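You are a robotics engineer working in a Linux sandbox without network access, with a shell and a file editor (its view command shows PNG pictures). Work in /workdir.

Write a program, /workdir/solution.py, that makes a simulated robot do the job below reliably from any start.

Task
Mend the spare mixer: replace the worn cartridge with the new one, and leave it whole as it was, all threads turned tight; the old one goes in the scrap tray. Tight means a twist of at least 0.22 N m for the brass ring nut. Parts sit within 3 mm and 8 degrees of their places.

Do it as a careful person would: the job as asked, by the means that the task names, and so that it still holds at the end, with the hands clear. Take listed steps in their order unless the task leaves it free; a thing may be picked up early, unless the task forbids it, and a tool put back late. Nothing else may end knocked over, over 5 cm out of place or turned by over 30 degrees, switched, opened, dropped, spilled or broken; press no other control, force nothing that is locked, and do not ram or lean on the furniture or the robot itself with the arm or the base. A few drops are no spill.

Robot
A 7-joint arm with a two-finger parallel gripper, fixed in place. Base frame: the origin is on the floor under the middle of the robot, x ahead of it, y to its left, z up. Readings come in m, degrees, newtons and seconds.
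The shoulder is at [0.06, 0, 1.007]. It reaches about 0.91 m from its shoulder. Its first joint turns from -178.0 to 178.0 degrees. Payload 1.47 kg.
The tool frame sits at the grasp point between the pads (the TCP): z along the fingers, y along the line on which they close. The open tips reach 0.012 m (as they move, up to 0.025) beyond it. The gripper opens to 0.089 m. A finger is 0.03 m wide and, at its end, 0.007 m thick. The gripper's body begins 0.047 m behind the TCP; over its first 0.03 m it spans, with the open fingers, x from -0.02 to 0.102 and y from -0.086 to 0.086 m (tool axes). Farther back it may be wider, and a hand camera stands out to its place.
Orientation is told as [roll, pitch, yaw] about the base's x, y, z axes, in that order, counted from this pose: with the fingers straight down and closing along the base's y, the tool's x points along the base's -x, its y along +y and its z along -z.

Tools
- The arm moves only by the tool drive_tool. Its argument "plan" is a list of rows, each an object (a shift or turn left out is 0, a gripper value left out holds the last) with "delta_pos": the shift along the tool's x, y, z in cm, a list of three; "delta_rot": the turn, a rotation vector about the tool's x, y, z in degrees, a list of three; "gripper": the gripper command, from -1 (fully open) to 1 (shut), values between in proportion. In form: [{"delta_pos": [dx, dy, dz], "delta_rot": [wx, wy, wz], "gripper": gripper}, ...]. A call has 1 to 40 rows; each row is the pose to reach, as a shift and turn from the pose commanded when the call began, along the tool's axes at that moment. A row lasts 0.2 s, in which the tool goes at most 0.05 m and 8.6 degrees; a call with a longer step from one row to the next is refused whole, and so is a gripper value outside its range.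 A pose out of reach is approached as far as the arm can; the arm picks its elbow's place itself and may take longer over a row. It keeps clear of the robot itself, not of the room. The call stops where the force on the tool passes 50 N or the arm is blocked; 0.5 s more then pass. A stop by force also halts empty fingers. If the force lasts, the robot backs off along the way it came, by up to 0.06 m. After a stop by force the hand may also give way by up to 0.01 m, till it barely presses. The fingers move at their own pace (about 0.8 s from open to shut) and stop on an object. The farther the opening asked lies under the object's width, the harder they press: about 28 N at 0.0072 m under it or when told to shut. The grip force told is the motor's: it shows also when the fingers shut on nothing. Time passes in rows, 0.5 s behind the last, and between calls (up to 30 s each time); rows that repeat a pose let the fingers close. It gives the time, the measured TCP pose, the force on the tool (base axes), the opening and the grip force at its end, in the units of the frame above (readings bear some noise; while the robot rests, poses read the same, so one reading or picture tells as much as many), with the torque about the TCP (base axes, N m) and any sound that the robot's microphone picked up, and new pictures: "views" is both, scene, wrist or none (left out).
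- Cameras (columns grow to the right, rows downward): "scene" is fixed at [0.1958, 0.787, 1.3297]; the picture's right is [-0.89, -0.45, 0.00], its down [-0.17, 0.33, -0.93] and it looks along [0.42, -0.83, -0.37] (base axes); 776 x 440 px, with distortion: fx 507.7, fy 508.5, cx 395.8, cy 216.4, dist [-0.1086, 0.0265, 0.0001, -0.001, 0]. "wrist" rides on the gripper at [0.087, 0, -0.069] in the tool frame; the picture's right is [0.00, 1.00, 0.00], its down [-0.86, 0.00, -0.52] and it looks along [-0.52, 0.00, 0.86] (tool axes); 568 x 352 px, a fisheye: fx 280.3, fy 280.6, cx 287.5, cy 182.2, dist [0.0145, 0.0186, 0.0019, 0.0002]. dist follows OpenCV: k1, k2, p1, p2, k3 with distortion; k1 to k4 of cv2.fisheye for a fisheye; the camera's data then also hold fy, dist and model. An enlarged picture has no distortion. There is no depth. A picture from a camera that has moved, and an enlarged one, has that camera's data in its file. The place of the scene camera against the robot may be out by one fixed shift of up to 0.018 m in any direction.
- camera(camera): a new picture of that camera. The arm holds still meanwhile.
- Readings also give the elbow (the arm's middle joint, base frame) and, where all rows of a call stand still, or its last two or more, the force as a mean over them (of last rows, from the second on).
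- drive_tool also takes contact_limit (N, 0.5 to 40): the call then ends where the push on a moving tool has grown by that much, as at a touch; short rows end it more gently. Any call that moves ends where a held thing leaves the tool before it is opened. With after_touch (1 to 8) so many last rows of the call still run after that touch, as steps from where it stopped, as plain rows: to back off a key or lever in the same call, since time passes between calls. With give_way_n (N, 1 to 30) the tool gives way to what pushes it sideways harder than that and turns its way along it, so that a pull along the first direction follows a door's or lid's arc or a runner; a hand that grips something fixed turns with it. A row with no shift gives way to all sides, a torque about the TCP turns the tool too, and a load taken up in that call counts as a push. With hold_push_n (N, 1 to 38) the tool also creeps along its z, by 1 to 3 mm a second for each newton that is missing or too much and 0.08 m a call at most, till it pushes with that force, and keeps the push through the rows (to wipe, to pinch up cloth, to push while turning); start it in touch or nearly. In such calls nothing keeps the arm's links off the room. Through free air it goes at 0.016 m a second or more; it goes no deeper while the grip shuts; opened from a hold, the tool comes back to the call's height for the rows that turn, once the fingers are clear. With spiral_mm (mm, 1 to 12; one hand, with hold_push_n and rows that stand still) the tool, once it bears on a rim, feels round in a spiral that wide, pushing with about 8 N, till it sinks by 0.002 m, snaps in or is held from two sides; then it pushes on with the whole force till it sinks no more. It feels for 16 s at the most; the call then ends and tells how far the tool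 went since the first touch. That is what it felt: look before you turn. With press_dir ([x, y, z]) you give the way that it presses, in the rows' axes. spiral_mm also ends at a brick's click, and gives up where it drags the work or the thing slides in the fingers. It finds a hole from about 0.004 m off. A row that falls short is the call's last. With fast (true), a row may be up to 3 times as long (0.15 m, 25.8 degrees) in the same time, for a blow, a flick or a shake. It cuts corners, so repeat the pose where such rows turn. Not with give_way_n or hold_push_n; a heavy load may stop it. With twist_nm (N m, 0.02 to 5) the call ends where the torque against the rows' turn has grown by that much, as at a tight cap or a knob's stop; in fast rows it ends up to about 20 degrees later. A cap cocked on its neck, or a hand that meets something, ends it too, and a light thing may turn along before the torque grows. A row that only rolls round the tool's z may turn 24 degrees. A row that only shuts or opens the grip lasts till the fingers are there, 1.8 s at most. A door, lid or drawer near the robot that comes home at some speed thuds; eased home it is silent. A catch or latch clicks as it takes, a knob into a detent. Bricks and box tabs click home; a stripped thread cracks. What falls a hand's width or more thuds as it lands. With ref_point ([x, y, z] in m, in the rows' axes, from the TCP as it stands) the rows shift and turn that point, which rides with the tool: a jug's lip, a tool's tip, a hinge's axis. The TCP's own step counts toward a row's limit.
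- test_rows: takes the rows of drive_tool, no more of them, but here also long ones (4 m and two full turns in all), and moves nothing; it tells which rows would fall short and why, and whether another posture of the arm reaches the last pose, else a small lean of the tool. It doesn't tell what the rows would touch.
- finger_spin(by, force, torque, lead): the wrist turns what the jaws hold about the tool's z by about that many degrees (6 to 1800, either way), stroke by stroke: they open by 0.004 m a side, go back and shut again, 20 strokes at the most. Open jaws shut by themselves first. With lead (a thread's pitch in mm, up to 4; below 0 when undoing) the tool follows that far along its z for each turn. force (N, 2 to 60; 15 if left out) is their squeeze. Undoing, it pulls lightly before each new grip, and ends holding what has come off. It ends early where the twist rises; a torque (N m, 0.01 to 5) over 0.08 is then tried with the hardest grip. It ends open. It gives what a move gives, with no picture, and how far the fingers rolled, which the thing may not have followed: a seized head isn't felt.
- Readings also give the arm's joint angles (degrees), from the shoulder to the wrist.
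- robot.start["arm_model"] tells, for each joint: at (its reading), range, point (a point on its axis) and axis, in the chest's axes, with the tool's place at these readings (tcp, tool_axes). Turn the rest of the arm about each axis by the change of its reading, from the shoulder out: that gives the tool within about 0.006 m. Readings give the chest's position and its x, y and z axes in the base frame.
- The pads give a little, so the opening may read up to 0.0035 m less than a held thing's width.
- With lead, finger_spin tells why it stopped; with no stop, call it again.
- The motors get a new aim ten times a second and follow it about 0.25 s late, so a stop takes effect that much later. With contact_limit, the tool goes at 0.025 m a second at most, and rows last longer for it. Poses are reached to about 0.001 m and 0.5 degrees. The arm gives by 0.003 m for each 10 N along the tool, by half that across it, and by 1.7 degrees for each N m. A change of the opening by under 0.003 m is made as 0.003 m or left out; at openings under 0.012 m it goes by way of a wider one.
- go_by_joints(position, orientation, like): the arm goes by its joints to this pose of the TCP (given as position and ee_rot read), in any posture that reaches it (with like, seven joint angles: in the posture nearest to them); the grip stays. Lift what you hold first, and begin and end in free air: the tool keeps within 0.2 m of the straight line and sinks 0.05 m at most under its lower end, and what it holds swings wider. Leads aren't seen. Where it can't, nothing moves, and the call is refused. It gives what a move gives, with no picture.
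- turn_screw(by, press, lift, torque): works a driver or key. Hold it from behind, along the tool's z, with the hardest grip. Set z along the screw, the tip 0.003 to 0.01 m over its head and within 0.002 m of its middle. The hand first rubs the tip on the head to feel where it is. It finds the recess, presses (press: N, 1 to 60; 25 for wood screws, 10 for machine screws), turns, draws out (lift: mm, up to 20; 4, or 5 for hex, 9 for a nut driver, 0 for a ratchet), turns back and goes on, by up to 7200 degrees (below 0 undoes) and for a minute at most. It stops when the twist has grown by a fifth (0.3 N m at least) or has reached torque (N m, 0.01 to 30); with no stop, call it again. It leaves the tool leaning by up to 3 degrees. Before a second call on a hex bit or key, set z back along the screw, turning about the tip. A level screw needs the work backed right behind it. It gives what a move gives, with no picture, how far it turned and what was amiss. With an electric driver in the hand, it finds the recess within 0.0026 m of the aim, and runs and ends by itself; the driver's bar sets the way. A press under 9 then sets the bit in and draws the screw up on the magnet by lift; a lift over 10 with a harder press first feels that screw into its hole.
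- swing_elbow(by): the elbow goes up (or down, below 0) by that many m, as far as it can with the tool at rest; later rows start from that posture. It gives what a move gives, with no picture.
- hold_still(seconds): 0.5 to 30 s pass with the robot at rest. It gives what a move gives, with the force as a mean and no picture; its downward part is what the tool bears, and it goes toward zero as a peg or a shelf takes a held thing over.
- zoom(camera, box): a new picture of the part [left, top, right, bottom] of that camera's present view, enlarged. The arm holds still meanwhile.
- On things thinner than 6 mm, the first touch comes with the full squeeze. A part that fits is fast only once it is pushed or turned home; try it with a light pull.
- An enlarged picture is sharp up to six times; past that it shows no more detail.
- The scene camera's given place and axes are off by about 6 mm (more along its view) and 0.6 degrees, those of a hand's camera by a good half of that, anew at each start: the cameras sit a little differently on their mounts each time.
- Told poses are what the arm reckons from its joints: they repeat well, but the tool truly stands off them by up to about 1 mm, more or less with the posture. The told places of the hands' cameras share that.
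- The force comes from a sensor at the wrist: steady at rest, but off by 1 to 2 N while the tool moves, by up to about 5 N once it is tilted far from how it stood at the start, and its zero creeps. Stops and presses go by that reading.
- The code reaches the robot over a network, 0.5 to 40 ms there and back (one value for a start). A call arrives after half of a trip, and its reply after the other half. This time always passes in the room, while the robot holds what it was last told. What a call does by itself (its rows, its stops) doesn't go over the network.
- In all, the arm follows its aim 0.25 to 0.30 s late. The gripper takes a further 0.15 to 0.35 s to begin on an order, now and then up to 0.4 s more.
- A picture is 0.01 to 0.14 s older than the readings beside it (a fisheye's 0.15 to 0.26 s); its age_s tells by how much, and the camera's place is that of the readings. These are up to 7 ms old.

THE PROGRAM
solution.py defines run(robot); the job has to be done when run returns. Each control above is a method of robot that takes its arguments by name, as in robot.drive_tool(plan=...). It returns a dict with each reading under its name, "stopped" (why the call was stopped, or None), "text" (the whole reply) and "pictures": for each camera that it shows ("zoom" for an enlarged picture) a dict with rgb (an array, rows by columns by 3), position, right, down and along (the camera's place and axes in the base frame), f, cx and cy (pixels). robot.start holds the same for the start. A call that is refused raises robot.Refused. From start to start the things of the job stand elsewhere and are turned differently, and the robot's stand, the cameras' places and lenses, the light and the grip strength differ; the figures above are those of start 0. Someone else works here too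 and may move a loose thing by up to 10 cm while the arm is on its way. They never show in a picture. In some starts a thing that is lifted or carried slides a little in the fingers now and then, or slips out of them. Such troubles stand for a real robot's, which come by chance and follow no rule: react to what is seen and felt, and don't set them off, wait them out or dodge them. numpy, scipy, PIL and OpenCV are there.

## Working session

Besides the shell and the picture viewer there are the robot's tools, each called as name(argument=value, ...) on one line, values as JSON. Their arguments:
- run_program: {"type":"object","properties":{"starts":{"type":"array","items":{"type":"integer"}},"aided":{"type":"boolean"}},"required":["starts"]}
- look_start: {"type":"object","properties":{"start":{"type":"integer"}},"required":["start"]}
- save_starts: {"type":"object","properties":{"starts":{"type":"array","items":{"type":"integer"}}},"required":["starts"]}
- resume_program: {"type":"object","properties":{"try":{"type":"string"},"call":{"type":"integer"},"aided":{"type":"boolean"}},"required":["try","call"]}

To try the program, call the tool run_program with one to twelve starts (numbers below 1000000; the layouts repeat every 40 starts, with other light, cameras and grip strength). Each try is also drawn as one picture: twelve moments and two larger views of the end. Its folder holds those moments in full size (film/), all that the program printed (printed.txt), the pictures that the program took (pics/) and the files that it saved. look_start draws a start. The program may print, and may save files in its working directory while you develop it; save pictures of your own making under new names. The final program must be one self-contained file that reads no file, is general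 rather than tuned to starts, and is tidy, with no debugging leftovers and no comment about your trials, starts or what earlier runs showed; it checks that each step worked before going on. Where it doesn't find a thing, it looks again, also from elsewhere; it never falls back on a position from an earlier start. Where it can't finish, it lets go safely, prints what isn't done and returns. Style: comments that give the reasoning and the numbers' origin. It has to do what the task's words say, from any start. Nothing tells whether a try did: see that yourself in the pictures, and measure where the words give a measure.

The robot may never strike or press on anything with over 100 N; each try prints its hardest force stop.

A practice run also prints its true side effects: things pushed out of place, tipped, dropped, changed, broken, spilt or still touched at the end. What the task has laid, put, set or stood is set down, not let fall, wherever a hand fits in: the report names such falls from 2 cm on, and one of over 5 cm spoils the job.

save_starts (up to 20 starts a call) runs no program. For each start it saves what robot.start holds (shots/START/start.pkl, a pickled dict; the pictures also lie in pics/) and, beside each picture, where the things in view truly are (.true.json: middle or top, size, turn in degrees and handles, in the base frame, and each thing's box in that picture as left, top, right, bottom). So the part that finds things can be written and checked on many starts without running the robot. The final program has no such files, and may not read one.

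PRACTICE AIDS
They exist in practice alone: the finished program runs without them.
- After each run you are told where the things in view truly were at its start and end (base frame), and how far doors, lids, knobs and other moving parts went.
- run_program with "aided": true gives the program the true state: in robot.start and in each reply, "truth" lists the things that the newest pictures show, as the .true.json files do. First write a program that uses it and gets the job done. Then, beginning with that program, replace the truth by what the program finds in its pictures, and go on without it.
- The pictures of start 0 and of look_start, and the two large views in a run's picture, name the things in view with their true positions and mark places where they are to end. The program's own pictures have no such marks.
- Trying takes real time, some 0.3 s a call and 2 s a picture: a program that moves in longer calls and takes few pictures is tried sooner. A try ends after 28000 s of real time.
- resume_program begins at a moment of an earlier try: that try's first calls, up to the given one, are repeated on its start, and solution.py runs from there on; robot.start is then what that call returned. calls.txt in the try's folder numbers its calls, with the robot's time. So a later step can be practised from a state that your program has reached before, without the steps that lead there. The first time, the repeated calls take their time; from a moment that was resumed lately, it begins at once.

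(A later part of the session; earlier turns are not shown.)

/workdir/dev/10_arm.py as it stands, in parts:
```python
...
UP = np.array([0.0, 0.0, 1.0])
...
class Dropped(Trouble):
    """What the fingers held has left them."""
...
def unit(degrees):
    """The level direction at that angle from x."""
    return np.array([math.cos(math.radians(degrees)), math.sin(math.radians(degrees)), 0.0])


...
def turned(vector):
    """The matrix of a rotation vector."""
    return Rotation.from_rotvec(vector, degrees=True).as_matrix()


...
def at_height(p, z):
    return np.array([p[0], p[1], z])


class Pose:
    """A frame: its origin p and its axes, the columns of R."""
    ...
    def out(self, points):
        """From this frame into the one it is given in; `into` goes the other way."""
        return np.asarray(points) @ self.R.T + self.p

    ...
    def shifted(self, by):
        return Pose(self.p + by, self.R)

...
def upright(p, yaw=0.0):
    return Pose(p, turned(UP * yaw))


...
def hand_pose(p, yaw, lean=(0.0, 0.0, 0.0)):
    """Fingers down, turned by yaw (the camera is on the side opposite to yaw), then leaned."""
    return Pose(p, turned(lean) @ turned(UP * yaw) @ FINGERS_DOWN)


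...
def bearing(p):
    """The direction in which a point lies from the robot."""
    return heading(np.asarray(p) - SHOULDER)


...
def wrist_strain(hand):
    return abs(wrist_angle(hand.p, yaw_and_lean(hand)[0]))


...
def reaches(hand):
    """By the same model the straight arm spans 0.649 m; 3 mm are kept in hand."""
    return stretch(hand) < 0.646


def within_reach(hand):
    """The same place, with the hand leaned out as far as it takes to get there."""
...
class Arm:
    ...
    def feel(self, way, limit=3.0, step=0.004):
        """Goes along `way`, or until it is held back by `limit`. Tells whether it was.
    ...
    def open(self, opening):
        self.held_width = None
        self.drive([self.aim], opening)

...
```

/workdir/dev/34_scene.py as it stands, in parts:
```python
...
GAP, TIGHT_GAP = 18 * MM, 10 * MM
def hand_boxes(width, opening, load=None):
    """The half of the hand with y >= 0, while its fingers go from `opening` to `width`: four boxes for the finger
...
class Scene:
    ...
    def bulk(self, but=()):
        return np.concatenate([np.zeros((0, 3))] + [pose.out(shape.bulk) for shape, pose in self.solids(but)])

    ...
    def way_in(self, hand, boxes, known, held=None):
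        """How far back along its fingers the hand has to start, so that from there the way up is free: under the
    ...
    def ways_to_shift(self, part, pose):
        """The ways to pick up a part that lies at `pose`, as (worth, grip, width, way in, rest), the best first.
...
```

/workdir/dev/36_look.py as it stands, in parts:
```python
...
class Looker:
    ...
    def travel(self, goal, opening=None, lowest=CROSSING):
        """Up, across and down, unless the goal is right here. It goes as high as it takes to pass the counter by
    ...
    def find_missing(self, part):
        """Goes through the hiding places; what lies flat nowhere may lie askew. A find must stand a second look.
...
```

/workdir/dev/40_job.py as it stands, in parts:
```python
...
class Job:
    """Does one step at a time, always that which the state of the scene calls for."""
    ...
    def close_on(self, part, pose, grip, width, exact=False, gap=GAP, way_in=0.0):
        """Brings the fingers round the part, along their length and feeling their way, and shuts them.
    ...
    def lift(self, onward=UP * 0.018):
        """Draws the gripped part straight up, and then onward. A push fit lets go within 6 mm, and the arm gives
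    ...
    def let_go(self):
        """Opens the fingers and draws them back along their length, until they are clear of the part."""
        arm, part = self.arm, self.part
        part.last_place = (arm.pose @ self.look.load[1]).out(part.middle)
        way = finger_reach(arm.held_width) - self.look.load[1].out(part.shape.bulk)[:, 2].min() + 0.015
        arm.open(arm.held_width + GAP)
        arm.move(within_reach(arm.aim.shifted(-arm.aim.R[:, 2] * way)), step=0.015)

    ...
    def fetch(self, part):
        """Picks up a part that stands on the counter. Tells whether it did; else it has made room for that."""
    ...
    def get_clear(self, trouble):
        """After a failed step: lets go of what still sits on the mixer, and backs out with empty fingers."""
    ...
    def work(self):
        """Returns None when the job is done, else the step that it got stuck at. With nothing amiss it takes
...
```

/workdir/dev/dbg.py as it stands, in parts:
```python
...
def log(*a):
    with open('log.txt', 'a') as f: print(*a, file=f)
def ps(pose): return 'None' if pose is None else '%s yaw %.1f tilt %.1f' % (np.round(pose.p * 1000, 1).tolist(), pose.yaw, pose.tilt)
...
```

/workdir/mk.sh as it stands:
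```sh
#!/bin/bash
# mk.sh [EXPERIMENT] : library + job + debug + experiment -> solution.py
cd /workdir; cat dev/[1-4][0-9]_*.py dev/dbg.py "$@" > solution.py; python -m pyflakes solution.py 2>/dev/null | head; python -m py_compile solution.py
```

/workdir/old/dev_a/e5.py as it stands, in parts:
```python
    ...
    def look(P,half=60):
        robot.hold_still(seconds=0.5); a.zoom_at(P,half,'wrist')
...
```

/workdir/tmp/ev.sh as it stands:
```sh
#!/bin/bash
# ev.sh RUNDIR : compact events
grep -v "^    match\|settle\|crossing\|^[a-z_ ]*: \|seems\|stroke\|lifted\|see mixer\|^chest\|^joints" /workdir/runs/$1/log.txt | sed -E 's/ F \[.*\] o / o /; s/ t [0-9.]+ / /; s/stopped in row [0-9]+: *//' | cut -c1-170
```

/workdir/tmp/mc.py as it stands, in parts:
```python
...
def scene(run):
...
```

run_program(starts=[167,168,169,170,171,172,173,174,175,176,177,178])

```text
start 167: the program ran to its end; ended at 621 s after 353 calls; force stops 0; side effects: none; picture: runs/059_start167/film.png
truly, at the start (base frame, m): spare mixer middle [0.528, -0.051, 0.928], turned -62.0 degrees; new cartridge middle [0.473, 0.286, 0.897], turned -123.0 degrees; chrome dome middle [0.503, -0.003, 0.994], turned -62.0 degrees; mixer lever middle [0.518, -0.032, 1.032], turned -62.0 degrees; mixer scrap top [0.521, 0.179, 0.869], turned 31.0 degrees; scrap tray middle [0.521, 0.179, 0.876], turned 31.0 degrees; milk pan lid middle [0.77, 0.277, 0.957], turned -90.0 degrees; milk pan middle [0.77, 0.21, 0.904], turned -90.0 degrees
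truly, at the end (base frame, m): spare mixer middle [0.528, -0.051, 0.928], turned -62.0 degrees; chrome dome middle [0.503, -0.003, 0.994], turned -68.0 degrees; mixer lever middle [0.518, -0.032, 1.032], turned -62.0 degrees; worn cartridge middle [0.518, 0.177, 0.901], turned -60.0 degrees; mixer scrap top [0.521, 0.179, 0.869], turned 31.0 degrees; scrap tray middle [0.521, 0.179, 0.876], turned 31.0 degrees; milk pan lid middle [0.77, 0.277, 0.957], turned -90.0 degrees; milk pan middle [0.77, 0.21, 0.904], turned -90.0 degrees; water bottle cap middle [0.78, -0.14, 1.075], turned -90.0 degrees
truly, parts that move: kettle switch turns from 0 (shut) to 14 (open) degrees: 0 at the start, 0 to 0 on the way, 0 at the end; kettle lid turns from 0 (shut) to 82 (open) degrees: -0 at the start, -0 to -0 on the way, -0 at the end; kitchen scale tare button slides from 0 (shut) to 2 (open) mm: -0 at the start, -0 to -0 on the way, -0 at the end
Done.

start 168: the program ran to its end; ended at 595 s after 352 calls; force stops 0; side effects: none; picture: runs/059_start168/film.png
truly, at the start (base frame, m): spare mixer middle [0.613, -0.053, 0.928], turned -77.0 degrees; new cartridge middle [0.509, 0.136, 0.897], turned -88.0 degrees; chrome dome middle [0.601, 0.0, 0.994], turned -77.0 degrees; mixer lever middle [0.608, -0.033, 1.032], turned -77.0 degrees; mixer scrap top [0.606, 0.257, 0.869], turned 104.0 degrees; scrap tray middle [0.606, 0.257, 0.876], turned 104.0 degrees
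truly, at the end (base frame, m): spare mixer middle [0.613, -0.053, 0.928], turned -77.0 degrees; chrome dome middle [0.601, 0.0, 0.994], turned -77.0 degrees; mixer lever middle [0.608, -0.033, 1.032], turned -77.0 degrees; worn cartridge middle [0.603, 0.254, 0.901], turned -40.0 degrees; mixer scrap top [0.606, 0.257, 0.869], turned 104.0 degrees; scrap tray middle [0.606, 0.257, 0.876], turned 104.0 degrees
truly, parts that move: kettle switch turns from 0 (shut) to 14 (open) degrees: 0 at the start, 0 to 0 on the way, 0 at the end; kitchen scale tare button slides from 0 (shut) to 2 (open) mm: -0 at the start, -0 to -0 on the way, -0 at the end; kettle lid turns from 0 (shut) to 82 (open) degrees: -0 at the start, -0 to -0 on the way, -0 at the end
Done.

start 169: the program ran to its end; ended at 670 s after 396 calls; force stops 0; side effects: none; picture: runs/059_start169/film.png
truly, at the start (base frame, m): spare mixer middle [0.593, -0.105, 0.928], turned -116.0 degrees; new cartridge middle [0.497, 0.214, 0.897], turned -61.0 degrees; chrome dome middle [0.616, -0.057, 0.994], turned -116.0 degrees; mixer lever middle [0.602, -0.087, 1.032], turned -116.0 degrees; mixer scrap top [0.637, 0.125, 0.869], turned 71.0 degrees
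truly, at the end (base frame, m): spare mixer middle [0.593, -0.105, 0.928], turned -116.0 degrees; chrome dome middle [0.616, -0.056, 0.994], turned -112.0 degrees; mixer lever middle [0.602, -0.087, 1.032], turned -116.0 degrees; worn cartridge middle [0.635, 0.124, 0.901], turned -100.0 degrees; mixer scrap top [0.637, 0.125, 0.869], turned 71.0 degrees; scrap tray middle [0.637, 0.125, 0.876], turned 71.0 degrees; milk pan lid middle [0.82, 0.226, 0.957], turned -90.0 degrees
truly, parts that move: kettle switch turns from 0 (shut) to 14 (open) degrees: 0 at the start, 0 to 0 on the way, 0 at the end; kettle lid turns from 0 (shut) to 82 (open) degrees: -0 at the start, -0 to -0 on the way, -0 at the end; kitchen scale tare button slides from 0 (shut) to 2 (open) mm: -0 at the start, -0 to -0 on the way, -0 at the end; dishwasher program dial turns from 0 (shut) to 240 (open) degrees: 0 at the start, 0 to 0 on the way, 0 at the end
putting on the ring nut: the ring nut does not stand where it did
Done.

start 170: the program ran to its end; ended at 608 s after 364 calls; force stops 0; side effects: none; picture: runs/059_start170/film.png
truly, at the start (base frame, m): spare mixer middle [0.512, -0.129, 0.928], turned -81.0 degrees; new cartridge middle [0.483, 0.071, 0.897], turned -94.0 degrees; chrome dome middle [0.503, -0.076, 0.994], turned -81.0 degrees; mixer lever middle [0.509, -0.109, 1.032], turned -81.0 degrees; mixer scrap top [0.45, 0.185, 0.869], turned -50.0 degrees; scrap tray middle [0.45, 0.185, 0.876], turned -50.0 degrees
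truly, at the end (base frame, m): spare mixer middle [0.512, -0.129, 0.928], turned -81.0 degrees; chrome dome middle [0.504, -0.076, 0.994], turned -85.0 degrees; mixer lever middle [0.508, -0.109, 1.032], turned -82.0 degrees; worn cartridge middle [0.448, 0.184, 0.901], turned -60.0 degrees; mixer scrap top [0.45, 0.185, 0.869], turned -50.0 degrees; scrap tray middle [0.45, 0.185, 0.876], turned -50.0 degrees; milk pan lid middle [0.72, 0.176, 0.957], turned -90.0 degrees; milk pan middle [0.72, 0.11, 0.904], turned -90.0 degrees
truly, parts that move: kettle lid turns from 0 (shut) to 82 (open) degrees: -0 at the start, -0 to -0 on the way, -0 at the end; kettle switch turns from 0 (shut) to 14 (open) degrees: 0 at the start, 0 to 0 on the way, 0 at the end; kitchen scale tare button slides from 0 (shut) to 2 (open) mm: -0 at the start, -0 to -0 on the way, -0 at the end
Done.

start 171: the program ran to its end; ended at 954 s after 526 calls; force stops 0; side effects: none; picture: runs/059_start171/film.png
truly, at the start (base frame, m): spare mixer middle [0.555, -0.079, 0.928], turned -135.0 degrees; new cartridge middle [0.468, 0.187, 0.897], turned -91.0 degrees; chrome dome middle [0.593, -0.041, 0.994], turned -135.0 degrees; mixer lever middle [0.57, -0.064, 1.032], turned -135.0 degrees; mixer scrap top [0.59, 0.15, 0.869], turned -90.0 degrees
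truly, at the end (base frame, m): spare mixer middle [0.555, -0.079, 0.928], turned -135.0 degrees; chrome dome middle [0.593, -0.041, 0.994], turned -134.0 degrees; mixer lever middle [0.57, -0.064, 1.032], turned -135.0 degrees; worn cartridge middle [0.592, 0.148, 0.901], turned 0.0 degrees; mixer scrap top [0.59, 0.15, 0.869], turned -90.0 degrees; scrap tray middle [0.59, 0.15, 0.876], turned -90.0 degrees; milk pan lid middle [0.77, 0.176, 0.957], turned -90.0 degrees; milk pan middle [0.77, 0.11, 0.904], turned -90.0 degrees
truly, parts that move: kettle switch turns from 0 (shut) to 14 (open) degrees: 0 at the start, 0 to 0 on the way, 0 at the end; kettle lid turns from 0 (shut) to 82 (open) degrees: -0 at the start, -0 to -0 on the way, -0 at the end; kitchen scale tare button slides from 0 (shut) to 2 (open) mm: -0 at the start, -0 to -0 on the way, -0 at the end
taking off the lever: it left the fingers
putting on the new cartridge: it left the fingers
Done.

start 172: the program ran to its end; ended at 598 s after 364 calls; force stops 0; side effects: none; picture: runs/059_start172/film.png
truly, at the start (base frame, m): spare mixer middle [0.656, 0.006, 0.928], turned -121.0 degrees; new cartridge middle [0.546, 0.188, 0.897], turned -13.0 degrees; chrome dome middle [0.684, 0.052, 0.994], turned -121.0 degrees; mixer lever middle [0.666, 0.023, 1.032], turned -121.0 degrees; mixer scrap top [0.715, 0.213, 0.869], turned 75.0 degrees
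truly, at the end (base frame, m): spare mixer middle [0.656, 0.006, 0.928], turned -121.0 degrees; chrome dome middle [0.684, 0.052, 0.994], turned -121.0 degrees; mixer lever middle [0.666, 0.023, 1.032], turned -122.0 degrees; worn cartridge middle [0.713, 0.214, 0.901], turned -120.0 degrees; mixer scrap top [0.715, 0.213, 0.869], turned 75.0 degrees; scrap tray middle [0.715, 0.213, 0.876], turned 75.0 degrees
truly, parts that move: kettle switch turns from 0 (shut) to 14 (open) degrees: 0 at the start, 0 to 0 on the way, 0 at the end; kitchen scale tare button slides from 0 (shut) to 2 (open) mm: -0 at the start, -0 to -0 on the way, -0 at the end; kettle lid turns from 0 (shut) to 82 (open) degrees: -0 at the start, -0 to -0 on the way, -0 at the end; dishwasher power button slides from 0 (shut) to 2 (open) mm: -0 at the start, -0 to -0 on the way, -0 at the end; dishwasher program dial turns from 0 (shut) to 240 (open) degrees: 0 at the start, 0 to 0 on the way, 0 at the end; store cupboard door turns from 0 (shut) to 100 (open) degrees: 0 at the start, 0 to 0 on the way, 0 at the end
Done.

start 173: the program ran to its end; ended at 605 s after 365 calls; force stops 0; side effects: none; picture: runs/059_start173/film.png
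truly, at the start (base frame, m): spare mixer middle [0.564, -0.026, 0.928], turned -92.0 degrees; new cartridge middle [0.456, 0.121, 0.897], turned -174.0 degrees; chrome dome middle [0.566, 0.029, 0.994], turned -92.0 degrees; mixer lever middle [0.565, -0.005, 1.032], turned -92.0 degrees; mixer scrap top [0.474, 0.225, 0.869], turned -138.0 degrees; scrap tray middle [0.474, 0.225, 0.876], turned -138.0 degrees; milk pan lid middle [0.72, 0.226, 0.957], turned -90.0 degrees
truly, at the end (base frame, m): spare mixer middle [0.564, -0.026, 0.928], turned -92.0 degrees; chrome dome middle [0.566, 0.029, 0.994], turned -92.0 degrees; mixer lever middle [0.564, -0.005, 1.032], turned -93.0 degrees; worn cartridge middle [0.472, 0.224, 0.901], turned -60.0 degrees; mixer scrap top [0.474, 0.225, 0.869], turned -138.0 degrees; scrap tray middle [0.474, 0.225, 0.876], turned -138.0 degrees; milk pan lid middle [0.72, 0.226, 0.957], turned -90.0 degrees; milk pan middle [0.72, 0.16, 0.904], turned -90.0 degrees
truly, parts that move: kettle switch turns from 0 (shut) to 14 (open) degrees: 0 at the start, 0 to 0 on the way, 0 at the end; kettle lid turns from 0 (shut) to 82 (open) degrees: -0 at the start, -0 to -0 on the way, -0 at the end; kitchen scale tare button slides from 0 (shut) to 2 (open) mm: -0 at the start, -0 to -0 on the way, -0 at the end
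Done.

start 174: the program ran to its end; ended at 831 s after 472 calls; force stops 0; side effects: none; picture: runs/059_start174/film.png
truly, at the start (base frame, m): spare mixer middle [0.649, -0.084, 0.928], turned -139.0 degrees; new cartridge middle [0.556, 0.133, 0.897], turned 141.0 degrees; chrome dome middle [0.689, -0.048, 0.994], turned -139.0 degrees; mixer lever middle [0.664, -0.07, 1.032], turned -139.0 degrees; mixer scrap top [0.579, 0.28, 0.869], turned -142.0 degrees
truly, at the end (base frame, m): spare mixer middle [0.649, -0.084, 0.928], turned -139.0 degrees; chrome dome middle [0.689, -0.048, 0.994], turned -135.0 degrees; mixer lever middle [0.664, -0.07, 1.032], turned -139.0 degrees; worn cartridge middle [0.578, 0.281, 0.901], turned -160.0 degrees; mixer scrap top [0.579, 0.28, 0.869], turned -142.0 degrees; scrap tray middle [0.579, 0.28, 0.876], turned -142.0 degrees
truly, parts that move: kettle switch turns from 0 (shut) to 14 (open) degrees: 0 at the start, 0 to 0 on the way, 0 at the end; kitchen scale tare button slides from 0 (shut) to 2 (open) mm: -0 at the start, -0 to -0 on the way, -0 at the end; kettle lid turns from 0 (shut) to 82 (open) degrees: -0 at the start, -0 to -0 on the way, -0 at the end; dishwasher program dial turns from 0 (shut) to 240 (open) degrees: 0 at the start, 0 to 0 on the way, 0 at the end; store cupboard door turns from 0 (shut) to 100 (open) degrees: 0 at the start, 0 to 0 on the way, 0 at the end
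taking off the lever: it left the fingers
putting on the new cartridge: it left the fingers
putting on the lever: the lever does not stand where it did
Done.

start 175: the program ran to its end; ended at 697 s after 412 calls; force stops 0; side effects: none; picture: runs/059_start175/film.png
truly, at the start (base frame, m): spare mixer middle [0.601, 0.043, 0.928], turned -118.0 degrees; new cartridge middle [0.512, 0.234, 0.897], turned -148.0 degrees; chrome dome middle [0.626, 0.091, 0.994], turned -118.0 degrees; mixer lever middle [0.611, 0.062, 1.032], turned -118.0 degrees; mixer scrap top [0.64, 0.25, 0.869], turned -90.0 degrees
truly, at the end (base frame, m): spare mixer middle [0.601, 0.043, 0.928], turned -118.0 degrees; chrome dome middle [0.626, 0.091, 0.994], turned -118.0 degrees; mixer lever middle [0.61, 0.062, 1.032], turned -119.0 degrees; worn cartridge middle [0.64, 0.248, 0.901], turned -20.0 degrees; mixer scrap top [0.64, 0.25, 0.869], turned -90.0 degrees; scrap tray middle [0.64, 0.25, 0.876], turned -90.0 degrees; milk pan lid middle [0.82, 0.277, 0.957], turned -90.0 degrees
truly, parts that move: kettle switch turns from 0 (shut) to 14 (open) degrees: 0 at the start, 0 to 0 on the way, 0 at the end; kettle lid turns from 0 (shut) to 82 (open) degrees: -0 at the start, -0 to -0 on the way, -0 at the end; dishwasher power button slides from 0 (shut) to 2 (open) mm: -0 at the start, -0 to -0 on the way, -0 at the end; kitchen scale tare button slides from 0 (shut) to 2 (open) mm: -0 at the start, -0 to -0 on the way, -0 at the end; dishwasher program dial turns from 0 (shut) to 240 (open) degrees: 0 at the start, 0 to 0 on the way, 0 at the end
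putting on the lever: the lever does not stand where it did
Done.

start 176: the program ran to its end; ended at 605 s after 353 calls; force stops 0; side effects: none; picture: runs/059_start176/film.png
truly, at the start (base frame, m): spare mixer middle [0.653, -0.138, 0.928], turned -67.0 degrees; new cartridge middle [0.548, 0.068, 0.897], turned -115.0 degrees; chrome dome middle [0.632, -0.089, 0.994], turned -67.0 degrees; mixer lever middle [0.645, -0.119, 1.032], turned -67.0 degrees; mixer scrap top [0.532, 0.217, 0.869], turned -121.0 degrees; scrap tray middle [0.532, 0.217, 0.876], turned -121.0 degrees
truly, at the end (base frame, m): spare mixer middle [0.653, -0.138, 0.928], turned -67.0 degrees; chrome dome middle [0.632, -0.089, 0.994], turned -66.0 degrees; mixer lever middle [0.645, -0.12, 1.032], turned -68.0 degrees; worn cartridge middle [0.532, 0.217, 0.901], turned -119.0 degrees; mixer scrap top [0.532, 0.217, 0.869], turned -121.0 degrees; scrap tray middle [0.532, 0.217, 0.876], turned -121.0 degrees; milk pan lid middle [0.82, 0.226, 0.957], turned -90.0 degrees
truly, parts that move: kettle switch turns from 0 (shut) to 14 (open) degrees: 0 at the start, 0 to 0 on the way, 0 at the end; kitchen scale tare button slides from 0 (shut) to 2 (open) mm: -0 at the start, -0 to -0 on the way, -0 at the end; kettle lid turns from 0 (shut) to 82 (open) degrees: -0 at the start, -0 to -0 on the way, -0 at the end
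Done.

start 177: the program ran to its end; ended at 596 s after 359 calls; force stops 0; side effects: none; picture: runs/059_start177/film.png
truly, at the start (base frame, m): spare mixer middle [0.593, -0.082, 0.928], turned -120.0 degrees; new cartridge middle [0.517, 0.176, 0.897], turned 84.0 degrees; chrome dome middle [0.62, -0.035, 0.994], turned -120.0 degrees; mixer lever middle [0.603, -0.064, 1.032], turned -120.0 degrees; mixer scrap top [0.605, 0.185, 0.869], turned 100.0 degrees
truly, at the end (base frame, m): spare mixer middle [0.593, -0.082, 0.928], turned -120.0 degrees; chrome dome middle [0.62, -0.035, 0.994], turned -120.0 degrees; mixer lever middle [0.603, -0.064, 1.032], turned -120.0 degrees; worn cartridge middle [0.604, 0.184, 0.901], turned -60.0 degrees; mixer scrap top [0.605, 0.185, 0.869], turned 100.0 degrees; scrap tray middle [0.605, 0.185, 0.876], turned 100.0 degrees; milk pan lid middle [0.82, 0.226, 0.957], turned -90.0 degrees
truly, parts that move: kettle switch turns from 0 (shut) to 14 (open) degrees: 0 at the start, 0 to 0 on the way, 0 at the end; kettle lid turns from 0 (shut) to 82 (open) degrees: -0 at the start, -0 to -0 on the way, -0 at the end; kitchen scale tare button slides from 0 (shut) to 2 (open) mm: -0 at the start, -0 to -0 on the way, -0 at the end; dishwasher program dial turns from 0 (shut) to 240 (open) degrees: 0 at the start, 0 to 0 on the way, 0 at the end
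Done.

start 178: the program ran to its end; ended at 637 s after 373 calls; force stops 0; side effects: none; picture: runs/059_start178/film.png
truly, at the start (base frame, m): spare mixer middle [0.657, -0.186, 0.928], turned -115.0 degrees; new cartridge middle [0.593, 0.109, 0.897], turned -33.0 degrees; chrome dome middle [0.68, -0.137, 0.994], turned -115.0 degrees; mixer lever middle [0.666, -0.167, 1.032], turned -115.0 degrees; mixer scrap top [0.701, 0.053, 0.869], turned 135.0 degrees
truly, at the end (base frame, m): spare mixer middle [0.657, -0.186, 0.928], turned -115.0 degrees; chrome dome middle [0.68, -0.137, 0.994], turned -116.0 degrees; mixer lever middle [0.666, -0.167, 1.032], turned -115.0 degrees; worn cartridge middle [0.7, 0.056, 0.901], turned -140.0 degrees; mixer scrap top [0.701, 0.053, 0.869], turned 135.0 degrees; scrap tray middle [0.701, 0.053, 0.876], turned 135.0 degrees
truly, parts that move: kettle switch turns from 0 (shut) to 14 (open) degrees: 0 at the start, 0 to 0 on the way, 0 at the end; kettle lid turns from 0 (shut) to 82 (open) degrees: -0 at the start, -0 to -0 on the way, -0 at the end; kitchen scale tare button slides from 0 (shut) to 2 (open) mm: -0 at the start, -0 to -0 on the way, -0 at the end; store cupboard door turns from 0 (shut) to 100 (open) degrees: 0 at the start, 0 to 0 on the way, 0 at the end; dishwasher power button slides from 0 (shut) to 2 (open) mm: -0 at the start, -0 to -0 on the way, -0 at the end; dishwasher program dial turns from 0 (shut) to 240 (open) degrees: 0 at the start, 0 to 0 on the way, 0 at the end
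putting on the lever: it left the fingers
Done.
```

```bash
cd /workdir; python tmp/drops.py | tail -6; for s in 171 174 178; do echo == $s; tmp/ev.sh 059_start$s | grep -E 'STEP (f|s)[it]|second|shift|nudge |TROUBLE|aside|on seat' | cut -c1-140 | head -40; done; grep -h "crossing" runs/059_*/log.txt | sed 's/via.*\]\] /via /' | sort | uniq -c | sort -rn | head -30; grep -h "^twists" runs/059_*/log.txt; grep -h "^home" runs/059_*/log.txt | sort | uniq -c | tr '\n' ';'
```

```text
059_start171 taking off the lever 55.9    dt 6.3 mixer xyz   19   84  219 moved  86 up   38 second look [680.0, -176.2, 898.4] yaw 113.7 tilt 173.2 0.38
059_start171 putting on the new cartridge dt 5.6 mixer xyz  -19 -131  220 moved   0 up  150 second look [524.5, 89.5, 880.5] yaw -79.2 tilt 89.3 0.68
059_start174 taking off the lever 54.6    dt 4.3 mixer xyz    1   -0  211 moved   1 up   30 on seat lever [2.5, 1.1, 0.3] yaw 0.0 tilt 0.0 0.25
059_start174 putting on the new cartridge dt 6.4 mixer xyz  -13 -153  220 moved  70 up  151 second look [572.0, 109.9, 865.6] yaw 151.2 tilt 0.2 0.66
059_start178 putting on the lever 477.9   dt 5.8 mixer xyz  -70 -124  216 moved   0 up  189 second look [661.3, -32.5, 866.7] yaw -133.5 tilt 0.1 0.68
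25 96
== 171
STEP finding the things 0.0
   TROUBLE it left the fingers [639.4, -113.9, 1085.0] o 0.0308 0.1 J [-49, 44, 75, 60, -43, 102, -6]
STEP finding the lever 84.8
second look [680.0, -176.2, 898.4] yaw 113.7 tilt 173.2 0.38
second look [681.4, -187.2, 865.9] yaw 113.0 tilt 0.4 0.69
shift new cartridge [ 1.  0. 33.] 0.435 w 30 hand [471.6, 179.0, 911.3] yaw -80.0 tilt 150.0 in 0.03 to tilt 0 hand tilt 150
   TROUBLE it left the fingers [513.9, 64.9, 1086.2] o 0.0 22.6 J [5, -4, 3, 102, 0, 82, 128]
STEP finding the new cartridge 394.6
second look [524.5, 89.5, 880.5] yaw -79.2 tilt 89.3 0.68
STEP standing up the new cartridge 472.2
shift new cartridge [-2. -1.  3.] 0.225 w 30 hand [527.5, 90.0, 897.0] yaw 9.6 tilt 180.0 in 0.03 to tilt 90 hand tilt 177
STEP finding the new cartridge 510.7
second look [483.2, 63.9, 881.0] yaw -90.2 tilt 90.0 0.64
STEP standing up the new cartridge 539.8
shift new cartridge [-4. -2. 61.] 0.43 w 10 hand [544.2, 63.7, 899.3] yaw -0.2 tilt 180.0 in 0.03 to tilt 0 hand tilt 90
shift lever [ 1.  0. 17.] 0.424 w 42 hand [679.3, -183.7, 895.4] yaw -60.0 tilt 165.0 in 0.03 to tilt 0 hand tilt 165
second look [592.1, 149.1, 870.2] yaw -89.5 tilt 0.1 0.69
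== 174
STEP finding the things 0.0
   TROUBLE it left the fingers [688.7, -48.5, 1076.7] o 0.0323 3.7 J [-6, 40, 2, 42, -2, 98, -46]
STEP finding the lever 76.9
on seat lever [2.5, 1.1, 0.3] yaw 0.0 tilt 0.0 0.25
second look [688.8, -49.9, 1035.8] yaw -141.5 tilt 65.6 0.56
STEP standing up the lever 121.6
shift lever [-2. -0. 14.] 0.436 w 42 hand [680.9, -58.8, 1056.5] yaw 48.2 tilt 180.0 in 0.03 to tilt 25 hand tilt 139
STEP finding the lever 155.2
second look [579.9, -284.3, 865.6] yaw 62.2 tilt 0.7 0.69
   TROUBLE it left the fingers [597.7, 75.6, 1085.3] o 0.0 23.0 thud J [2, 14, 7, 80, -2, 86, 22]
STEP finding the new cartridge 351.6
second look [572.0, 109.9, 865.6] yaw 151.2 tilt 0.2 0.66
   TROUBLE the lever does not stand where it did [579.8, -284.7, 961.6] o 0.0888 0.1   J [-36, 24, 10, 86, -4, 70, -118]
STEP finding the lever 646.0
second look [518.4, -248.6, 865.3] yaw 78.2 tilt 0.4 0.69
second look [578.1, 279.5, 869.4] yaw -155.0 tilt 0.3 0.65
== 178
STEP finding the things 0.0
   TROUBLE it left the fingers [598.9, -18.7, 1082.0] o 0.0039 2.3 J [1, 13, -3, 82, 1, 85, -3]
STEP finding the lever 499.6
second look [661.3, -32.5, 866.7] yaw -133.5 tilt 0.1 0.68
second look [702.2, 56.6, 870.7] yaw -141.3 tilt 0.5 0.68
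     22   crossing via [0, 0, 0]
      3   crossing via [0, 2, 0]
      3   crossing via [0, 0, 0, 0]
      3   crossing 0.25
      2   crossing via [0, 2, 0, 0]
      2   crossing via [0, 12, 0]
      2   crossing via [0, 0, 2, 0]
      2   crossing 0.07
      1   crossing via [6, 8, 0, 0]
      1   crossing via [6, 2, 0]
      1   crossing via [6, 16, 18, 2]
      1   crossing via [6, 12, 0]
      1   crossing via [6, 0, 0]
      1   crossing via [2, 2, 0]
      1   crossing via [2, 16, 16, 6]
      1   crossing via [2, 0, 0]
      1   crossing via [14, 26, 41]
      1   crossing via [0, 6, 0]
      1   crossing via [0, 54, 90]
      1   crossing via [0, 2, 6]
      1   crossing via [0, 2, 2]
      1   crossing via [0, 14, 0, 0]
      1   crossing via [0, 12, 6]
      1   crossing via [0, 0, 6]
      1   crossing via [0, 0, 6, 6]
      1   crossing via [0, 0, 2]
      1   crossing via [0, 0, 14, 0]
      1   crossing via [0, 0, 10, 0]
      1   crossing 0.34
      1   crossing 0.1
twists [0.14, 0.17, 0.26, 0.33, 0.44, 0.49]
twists [0.13, 0.16, 0.37, 0.42, 0.49]
twists [0.22, 0.27, 0.45, 0.38, 0.25, 0.24, 0.43, 0.52]
twists [0.28, 0.55, 0.52]
twists [0.15, 0.17, 0.12, 0.15, 0.56, 0.41, 0.66]
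twists [0.08, 0.21, 0.28, 0.38, 0.53]
twists [0.3, 0.47, 0.61]
twists [0.18, 0.19, 0.35, 0.27, 0.26, 0.47, 0.43, 0.58]
twists [0.13, 0.11, 0.29, 0.27, 0.57, 0.58]
twists [0.18, 0.26, 0.35, 0.44, 0.61]
twists [0.43, 0.68, 0.72]
twists [0.17, 0.08, 0.16, 0.2, 0.54, 0.51]
      4 home dome -0.0;      1 home dome -0.1;      3 home dome -0.2;      2 home dome 0.1;      2 home dome 0.2;      1 home lever -0.2;      2 home lever 0.0;      4 home lever 0.1;      4 home lever 0.2;      1 home lever 0.3;      1 home new cartridge -0.4;      1 home new cartridge -0.5;      4 home new cartridge -0.6;      3 home new cartridge -0.7;      1 home new cartridge -0.9;      1 home new cartridge -1.0;      1 home new cartridge -1.1;      1 home ring nut -0.2;      3 home ring nut -0.3;      4 home ring nut -0.4;      2 home ring nut -0.6;      1 home ring nut -0.7;      1 home ring nut 0.0;
```

```bash
cd /workdir; cat > dev/e13.py <<'E'


# practice only: puts the lever upside down under the spout and has it stood up again
def print(*a, **k):
    import builtins
    if "file" in k: builtins.print(*a, **k)
def run(robot):
    job = Job(robot); scene, arm, look = job.scene, job.arm, job.look
    rng = np.random.default_rng(int(robot.start["pictures"]["wrist"]["rgb"].sum()))
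    plain = Job.next_step
    def next_step(self):
        step = plain(self)
        return None if step[0] == "taking off the dome" else step
    Job.next_step = next_step
    stuck = job.work()
    part = scene.lever
    for k in range(7):
        if stuck: break
        try:
            if job.fetch(part):
                goal = at_height(arm.pose.p, scene.level + 0.16)
                yaw = bearing(goal) + 180 + rng.uniform(-80, 80)
                look.travel(within_reach(hand_pose(goal, yaw, unit(yaw + 90) * rng.choice([-30, 30]))), lowest=0.16)
                arm.open(arm.held_width + 0.007)
                log("FAKE DROP")
                job.get_clear(Dropped())
                look.find_missing(part)
                pose = part.pose
                if pose.tilt > 170:
                    for _ in range(6):
                        target = upright(scene.mixer.out([rng.uniform(0.135, 0.145), rng.uniform(-0.012, 0.012), 0.0255]), scene.mixer.yaw + rng.uniform(-45, 45)) @ Pose(np.zeros(3), turned([180, 0, 0]))
                        ways = [w for w in scene.ways_to_shift(part, target) if abs(w[2] - 0.014) < 0.001 and reaches((pose @ w[1]).shifted(UP * 0.05)) and wrist_strain(pose @ w[1]) < 150
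                                and scene.way_in(pose @ w[1], hand_boxes(0.014, 0.024), scene.bulk([part]))]
                        if ways: break
                    if ways:
                        _, grip, width, length, rest = ways[0]
                        log("PLANT", ps(target), "hand", ps(target @ grip))
                        job.close_on(part, pose, grip, width, gap=TIGHT_GAP, way_in=0.03)
                        job.lift()
                        hand = (target @ grip).shifted(UP * 0.012)
                        look.travel(hand.shifted(-hand.R[:, 2] * length), lowest=0.07)
                        arm.feel(hand.p - arm.aim.p)
                        arm.feel(-UP * 0.02)
                        job.let_go()
                        t0 = arm.reading["clock"]
                        stuck = job.work()
                        log("GYM", "stuck at %s" % stuck if stuck else "ok", round(arm.reading["clock"] - t0))
                        break
        except Trouble as t:
            log("TROUBLE", t); job.get_clear(t)
        stuck = job.work()
E
./mk.sh dev/e13.py
```

```text
(no output)
```

run_program(starts=[158,162,170])

```text
start 158: the program ran to its end; ended at 778 s after 359 calls; force stops 0; side effects: mixer lever was dropped, not set down; picture: runs/060_start158/film.png
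truly, at the start (base frame, m): spare mixer middle [0.62, -0.038, 0.928], turned -89.0 degrees; new cartridge middle [0.529, 0.141, 0.897], turned 175.0 degrees; chrome dome middle [0.618, 0.016, 0.994], turned -89.0 degrees; mixer lever middle [0.619, -0.018, 1.032], turned -89.0 degrees; mixer scrap top [0.628, 0.176, 0.869], turned 162.0 degrees
truly, at the end (base frame, m): spare mixer middle [0.62, -0.038, 0.928], turned -89.0 degrees; new cartridge middle [0.529, 0.141, 0.897], turned 175.0 degrees; chrome dome middle [0.618, 0.016, 0.994], turned -89.0 degrees; mixer lever middle [0.601, -0.24, 0.878], turned -16.0 degrees; worn cartridge middle [0.617, 0.016, 1.002], turned -89.0 degrees; mixer scrap top [0.628, 0.176, 0.869], turned 162.0 degrees; water bottle middle [0.83, -0.14, 0.971], turned -90.0 degrees; water bottle cap middle [0.83, -0.14, 1.075], turned -90.0 degrees; measuring jug middle [0.88, -0.31, 0.937], turned -90.0 degrees; fork middle [0.815, -0.448, 0.876], turned -6.0 degrees; scrap tray middle [0.628, 0.176, 0.876], turned 162.0 degrees
truly, parts that move: kettle switch turns from 0 (shut) to 14 (open) degrees: 0 at the start, 0 to 0 on the way, 0 at the end; kettle lid turns from 0 (shut) to 82 (open) degrees: -0 at the start, -0 to -0 on the way, -0 at the end; kitchen scale tare button slides from 0 (shut) to 2 (open) mm: -0 at the start, -0 to -0 on the way, -0 at the end; dishwasher power button slides from 0 (shut) to 2 (open) mm: -0 at the start, -0 to -0 on the way, -0 at the end

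start 162: the program ran to its end; ended at 1470 s after 579 calls; force stops 0; side effects: none; picture: runs/060_start162/film.png
truly, at the start (base frame, m): spare mixer middle [0.574, -0.037, 0.928], turned -85.0 degrees; new cartridge middle [0.677, 0.15, 0.897], turned -176.0 degrees; chrome dome middle [0.569, 0.017, 0.994], turned -85.0 degrees; mixer lever middle [0.572, -0.017, 1.032], turned -85.0 degrees; mixer scrap top [0.64, 0.25, 0.869], turned -90.0 degrees
truly, at the end (base frame, m): spare mixer middle [0.574, -0.037, 0.928], turned -85.0 degrees; new cartridge middle [0.677, 0.15, 0.897], turned -176.0 degrees; chrome dome middle [0.569, 0.017, 0.994], turned -85.0 degrees; mixer lever middle [0.6, -0.229, 0.878], turned 18.0 degrees; worn cartridge middle [0.568, 0.017, 1.002], turned -85.0 degrees; mixer scrap top [0.64, 0.25, 0.869], turned -90.0 degrees; water bottle middle [0.83, -0.14, 0.971], turned -90.0 degrees; water bottle cap middle [0.83, -0.14, 1.075], turned -90.0 degrees; measuring jug middle [0.88, -0.31, 0.937], turned -90.0 degrees; fork middle [0.815, -0.448, 0.876], turned -6.0 degrees
truly, parts that move: kettle switch turns from 0 (shut) to 14 (open) degrees: 0 at the start, 0 to 0 on the way, 0 at the end

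start 170: the program ran to its end; ended at 1365 s after 483 calls; force stops 0; side effects: mixer lever was dropped, not set down; picture: runs/060_start170/film.png
truly, at the start (base frame, m): spare mixer middle [0.512, -0.129, 0.928], turned -81.0 degrees; new cartridge middle [0.483, 0.071, 0.897], turned -94.0 degrees; chrome dome middle [0.503, -0.076, 0.994], turned -81.0 degrees; mixer lever middle [0.509, -0.109, 1.032], turned -81.0 degrees; mixer scrap top [0.45, 0.185, 0.869], turned -50.0 degrees; scrap tray middle [0.45, 0.185, 0.876], turned -50.0 degrees
truly, at the end (base frame, m): spare mixer middle [0.512, -0.129, 0.928], turned -81.0 degrees; new cartridge middle [0.483, 0.071, 0.897], turned -94.0 degrees; chrome dome middle [0.503, -0.076, 0.994], turned -81.0 degrees; mixer lever middle [0.535, -0.239, 0.878], turned -79.0 degrees; worn cartridge middle [0.502, -0.076, 1.002], turned -81.0 degrees; mixer scrap top [0.45, 0.185, 0.869], turned -50.0 degrees; water bottle middle [0.73, -0.24, 0.971], turned -90.0 degrees; water bottle cap middle [0.73, -0.24, 1.075], turned -90.0 degrees; measuring jug middle [0.78, -0.41, 0.937], turned -90.0 degrees; scrap tray middle [0.45, 0.185, 0.876], turned -50.0 degrees; kitchen scale tare button middle [0.864, -0.285, 0.884], slid to -0.0 (shut 0.0, open 0.002)
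truly, parts that move: kettle lid turns from 0 (shut) to 82 (open) degrees: -0 at the start, -0 to -0 on the way, -0 at the end; kettle switch turns from 0 (shut) to 14 (open) degrees: 0 at the start, 0 to 0 on the way, 0 at the end; kitchen scale tare button slides from 0 (shut) to 2 (open) mm: -0 at the start, -0 to -0 on the way, -0 at the end
```

```bash
cd /workdir; for s in 158 162 170; do echo == $s; tmp/ev.sh 060_start$s | grep -E 'FAKE|PLANT|GYM|second|shift|nudge |TROUBLE|aside|set down' > tmp/o.txt; if grep -q PLANT tmp/o.txt; then sed -n '/PLANT/,$p' tmp/o.txt; else grep -E 'second|TROUBLE' tmp/o.txt | awk '{printf "%s ", $(NF-1)}'; echo; fi | cut -c1-150 | head -50; done
```

```text
== 158
91, 179.3 179.1 90.2 0.5 0.3 0.1 0.2 the 0.2 the 0.1 0.3 0.2 
== 162
PLANT [574.5, -124.8, 891.6] yaw -86.8 tilt 180.0 hand [577.5, -178.8, 893.7] yaw 93.2 tilt 120.0
TROUBLE the fingers met something on their way round the lever
shift lever [ 1. -1. -0.] 0.257 w 42 hand [631.4, -343.3, 896.4] yaw -160.6 tilt 164.8 in 0.03 to tilt 90 hand tilt 114
   TROUBLE the fingers met something on their way round the lever [627.9, -345.3, 913.4] o 0.0524 0.4 J [-7, 44, -44, 75, 46, 71, 103]
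second look [634.2, -341.3, 865.8] yaw 130.5 tilt 0.7 0.68
FAKE DROP
second look [627.1, -407.8, 891.7] yaw -138.2 tilt 178.8 0.71
PLANT [582.4, -120.9, 891.6] yaw -119.1 tilt 180.0 hand [556.2, -168.2, 893.7] yaw 60.9 tilt 120.0
second look [581.6, -121.4, 891.7] yaw -119.4 tilt 176.6 0.66
nudge lever [534.9, -159.4, 895.2] yaw 90.0 tilt 125.0 0.03 [ 56. -21.   0.]
second look [569.5, -121.4, 891.7] yaw -55.4 tilt 179.1 0.7
nudge lever [526.6, -148.8, 895.6] yaw -0.0 tilt 125.0 0.03 [40.  0.  0.]
second look [574.9, -120.3, 891.1] yaw -55.2 tilt 179.0 0.68
nudge lever [521.7, -130.0, 895.0] yaw 30.0 tilt 125.0 0.03 [40.  0.  0.]
second look [578.4, -120.6, 891.0] yaw -56.6 tilt 179.1 0.69
nudge lever [525.2, -130.3, 894.9] yaw 30.0 tilt 125.0 0.03 [40.  0.  0.]
second look [582.6, -121.0, 891.5] yaw -57.5 tilt 179.2 0.68
shift lever [57. -0.  6.] 0.036 w 14 hand [616.9, -174.8, 897.2] yaw -57.5 tilt 150.0 in 0.09 to tilt 180 hand tilt 151
   TROUBLE the arm did not get through (out of reach) [633.7, -185.5, 902.5] o 0.0236 0.0   J [-14, 44, -18, 66, 27, 89, 23]
second look [582.3, -120.6, 891.0] yaw -57.9 tilt 179.5 0.65
nudge lever [529.1, -130.4, 894.9] yaw 30.0 tilt 125.0 0.03 [40.  0.  0.]
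second look [589.4, -122.1, 891.4] yaw -61.2 tilt 177.1 0.72
nudge lever [538.9, -119.2, 895.0] yaw 30.0 tilt 125.0 0.03 [19. -7.  0.]
second look [599.6, -125.2, 891.2] yaw -64.7 tilt 179.3 0.7
shift lever [37.  0.  6.] 0.055 w 14 hand [618.3, -164.9, 897.2] yaw -64.8 tilt 150.0 in 0.06 to tilt 180 hand tilt 151
   set down lever, off by -1.3 [599.6, -261.6, 897.4] o 0.016 28.5 J [-23, 46, -20, 65, 36, 92, 44]
second look [598.7, -217.9, 891.7] yaw -90.4 tilt 176.2 0.65
shift lever [ 1.  1. -0.] 0.272 w 42 hand [588.5, -226.4, 898.4] yaw 41.6 tilt 120.0 in 0.03 to tilt 90 hand tilt 146
   set down lever, off by 0.1 [623.3, -275.1, 900.5] o 0.0416 28.4 J [-27, 49, -20, 61, 44, 92, 44]
second look [616.3, -222.1, 889.0] yaw 66.5 tilt 177.7 0.09
second look [610.2, -159.2, 891.3] yaw -167.4 tilt 178.2 0.71
shift lever [ 0. -1. -1.] 0.245 w 42 hand [611.1, -166.8, 903.6] yaw -79.0 tilt 150.0 in 0.03 to tilt 90 hand tilt 121
   set down lever, off by -1.1 [579.4, -238.2, 894.8] o 0.0416 27.8 J [-49, 38, 6, 89, 52, 83, -132]
second look [588.4, -230.1, 886.9] yaw -26.6 tilt 90.2 0.65
shift lever [46. -4. 20.] 0.457 w 6 hand [638.9, -233.0, 897.8] yaw -26.6 tilt 179.8 in 0.03 to tilt 35 hand tilt 124
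   set down lever, off by -0.1 [610.6, -241.2, 904.2] o 0.0072 27.8 J [-45, 52, 6, 61, 42, 98, -41]
second look [568.3, -239.0, 866.0] yaw 17.9 tilt 0.3 0.65
GYM ok 821
== 170
PLANT [527.0, -211.9, 891.1] yaw -117.3 tilt 180.0 hand [495.2, -273.6, 895.9] yaw 62.7 tilt 135.0
second look [528.2, -207.5, 889.8] yaw -116.5 tilt 179.0 0.66
nudge lever [484.6, -236.9, 893.7] yaw 60.0 tilt 125.0 0.03 [19.  7.  0.]
second look [530.1, -207.6, 889.9] yaw -117.6 tilt 178.7 0.65
nudge lever [484.4, -224.5, 893.8] yaw 60.0 tilt 125.0 0.03 [20.  0.  0.]
second look [541.9, -209.0, 890.2] yaw -128.4 tilt 178.1 0.66
nudge lever [489.1, -218.7, 893.9] yaw 30.0 tilt 125.0 0.03 [20.  0.  0.]
second look [545.1, -209.1, 889.3] yaw -129.4 tilt 178.0 0.64
nudge lever [492.4, -218.9, 893.0] yaw 30.0 tilt 125.0 0.03 [20.  0.  0.]
second look [548.0, -210.1, 890.0] yaw -129.6 tilt 179.0 0.68
nudge lever [478.5, -261.7, 896.2] yaw -120.0 tilt 150.0 0.03 [19.  7.  0.]
second look [547.6, -209.4, 890.0] yaw -125.5 tilt 179.3 0.71
nudge lever [488.4, -259.5, 896.2] yaw -120.0 tilt 150.0 0.03 [19.  7.  0.]
second look [546.7, -208.9, 890.5] yaw -116.9 tilt 179.0 0.67
nudge lever [591.1, -229.5, 896.6] yaw -60.0 tilt 150.0 0.03 [-38. -14.   0.]
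second look [525.1, -206.6, 890.6] yaw -103.3 tilt 179.3 0.65
nudge lever [547.4, -251.2, 896.8] yaw -90.0 tilt 150.0 0.06 [-40.   0.   0.]
second look [527.1, -203.4, 889.5] yaw -124.2 tilt 178.9 0.73
nudge lever [475.2, -236.0, 893.4] yaw 60.0 tilt 125.0 0.03 [19.  7.  0.]
second look [530.6, -203.6, 889.8] yaw -126.8 tilt 179.0 0.69
nudge lever [479.4, -228.7, 893.6] yaw 30.0 tilt 125.0 0.03 [ 46. -39.   0.]
second look [523.2, -204.1, 890.3] yaw -74.9 tilt 178.9 0.71
shift lever [59. -0.  5.] -0.015 w 14 hand [541.4, -271.3, 896.2] yaw 106.0 tilt 135.0 in 0.09 to tilt 180 hand tilt 134
   TROUBLE the fingers met something on their way round the lever [559.0, -293.1, 900.3] o 0.0237 0.4 J [-50, 45, 15, 67, 16, 91, -150]
second look [523.7, -204.6, 890.4] yaw -76.1 tilt 178.6 0.7
nudge lever [470.5, -214.2, 894.2] yaw 30.0 tilt 125.0 0.03 [40.  0.  0.]
GYM stuck at finding the lever 733
```

```bash
cd /workdir; ls; cat final.sh; cat mk.sh; wc -l dev/*.py
```

```text
__pycache__
dev
final.sh
mk.sh
old
pics
runs
shots
solution.py
start0
tmp
#!/bin/bash
# final.sh : the modules without their debug lines -> solution.py
cd /workdir; cat dev/[1-4][0-9]_*.py | grep -v '#dbg$' > solution.py; python -m py_compile solution.py
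awk 'length>120{print "long",NR,length}' solution.py | tr '\n' ';'; grep -nE '\b(log|say|show|showmap|keep|ps)\(' solution.py | grep -v 'np\.log\|math\.log'; wc -l solution.py
#!/bin/bash
# mk.sh [EXPERIMENT] : library + job + debug + experiment -> solution.py
cd /workdir; cat dev/[1-4][0-9]_*.py dev/dbg.py "$@" > solution.py; python -m pyflakes solution.py 2>/dev/null | head; python -m py_compile solution.py
   312 dev/10_arm.py
   279 dev/20_see.py
    15 dev/22_parts.py
   130 dev/24_map.py
    37 dev/30_eye.py
   392 dev/34_scene.py
   407 dev/36_look.py
   419 dev/40_job.py
    31 dev/dbg.py
    11 dev/e1.py
    28 dev/e10.py
    39 dev/e11.py
    32 dev/e12.py
    51 dev/e13.py
    21 dev/e2.py
     2 dev/e3.py
    13 dev/e4.py
    22 dev/e5.py
    20 dev/e6.py
    37 dev/e7.py
    15 dev/e8.py
    27 dev/e9.py
     4 dev/off.py
    19 dev/vlib.py
  2363 total
```

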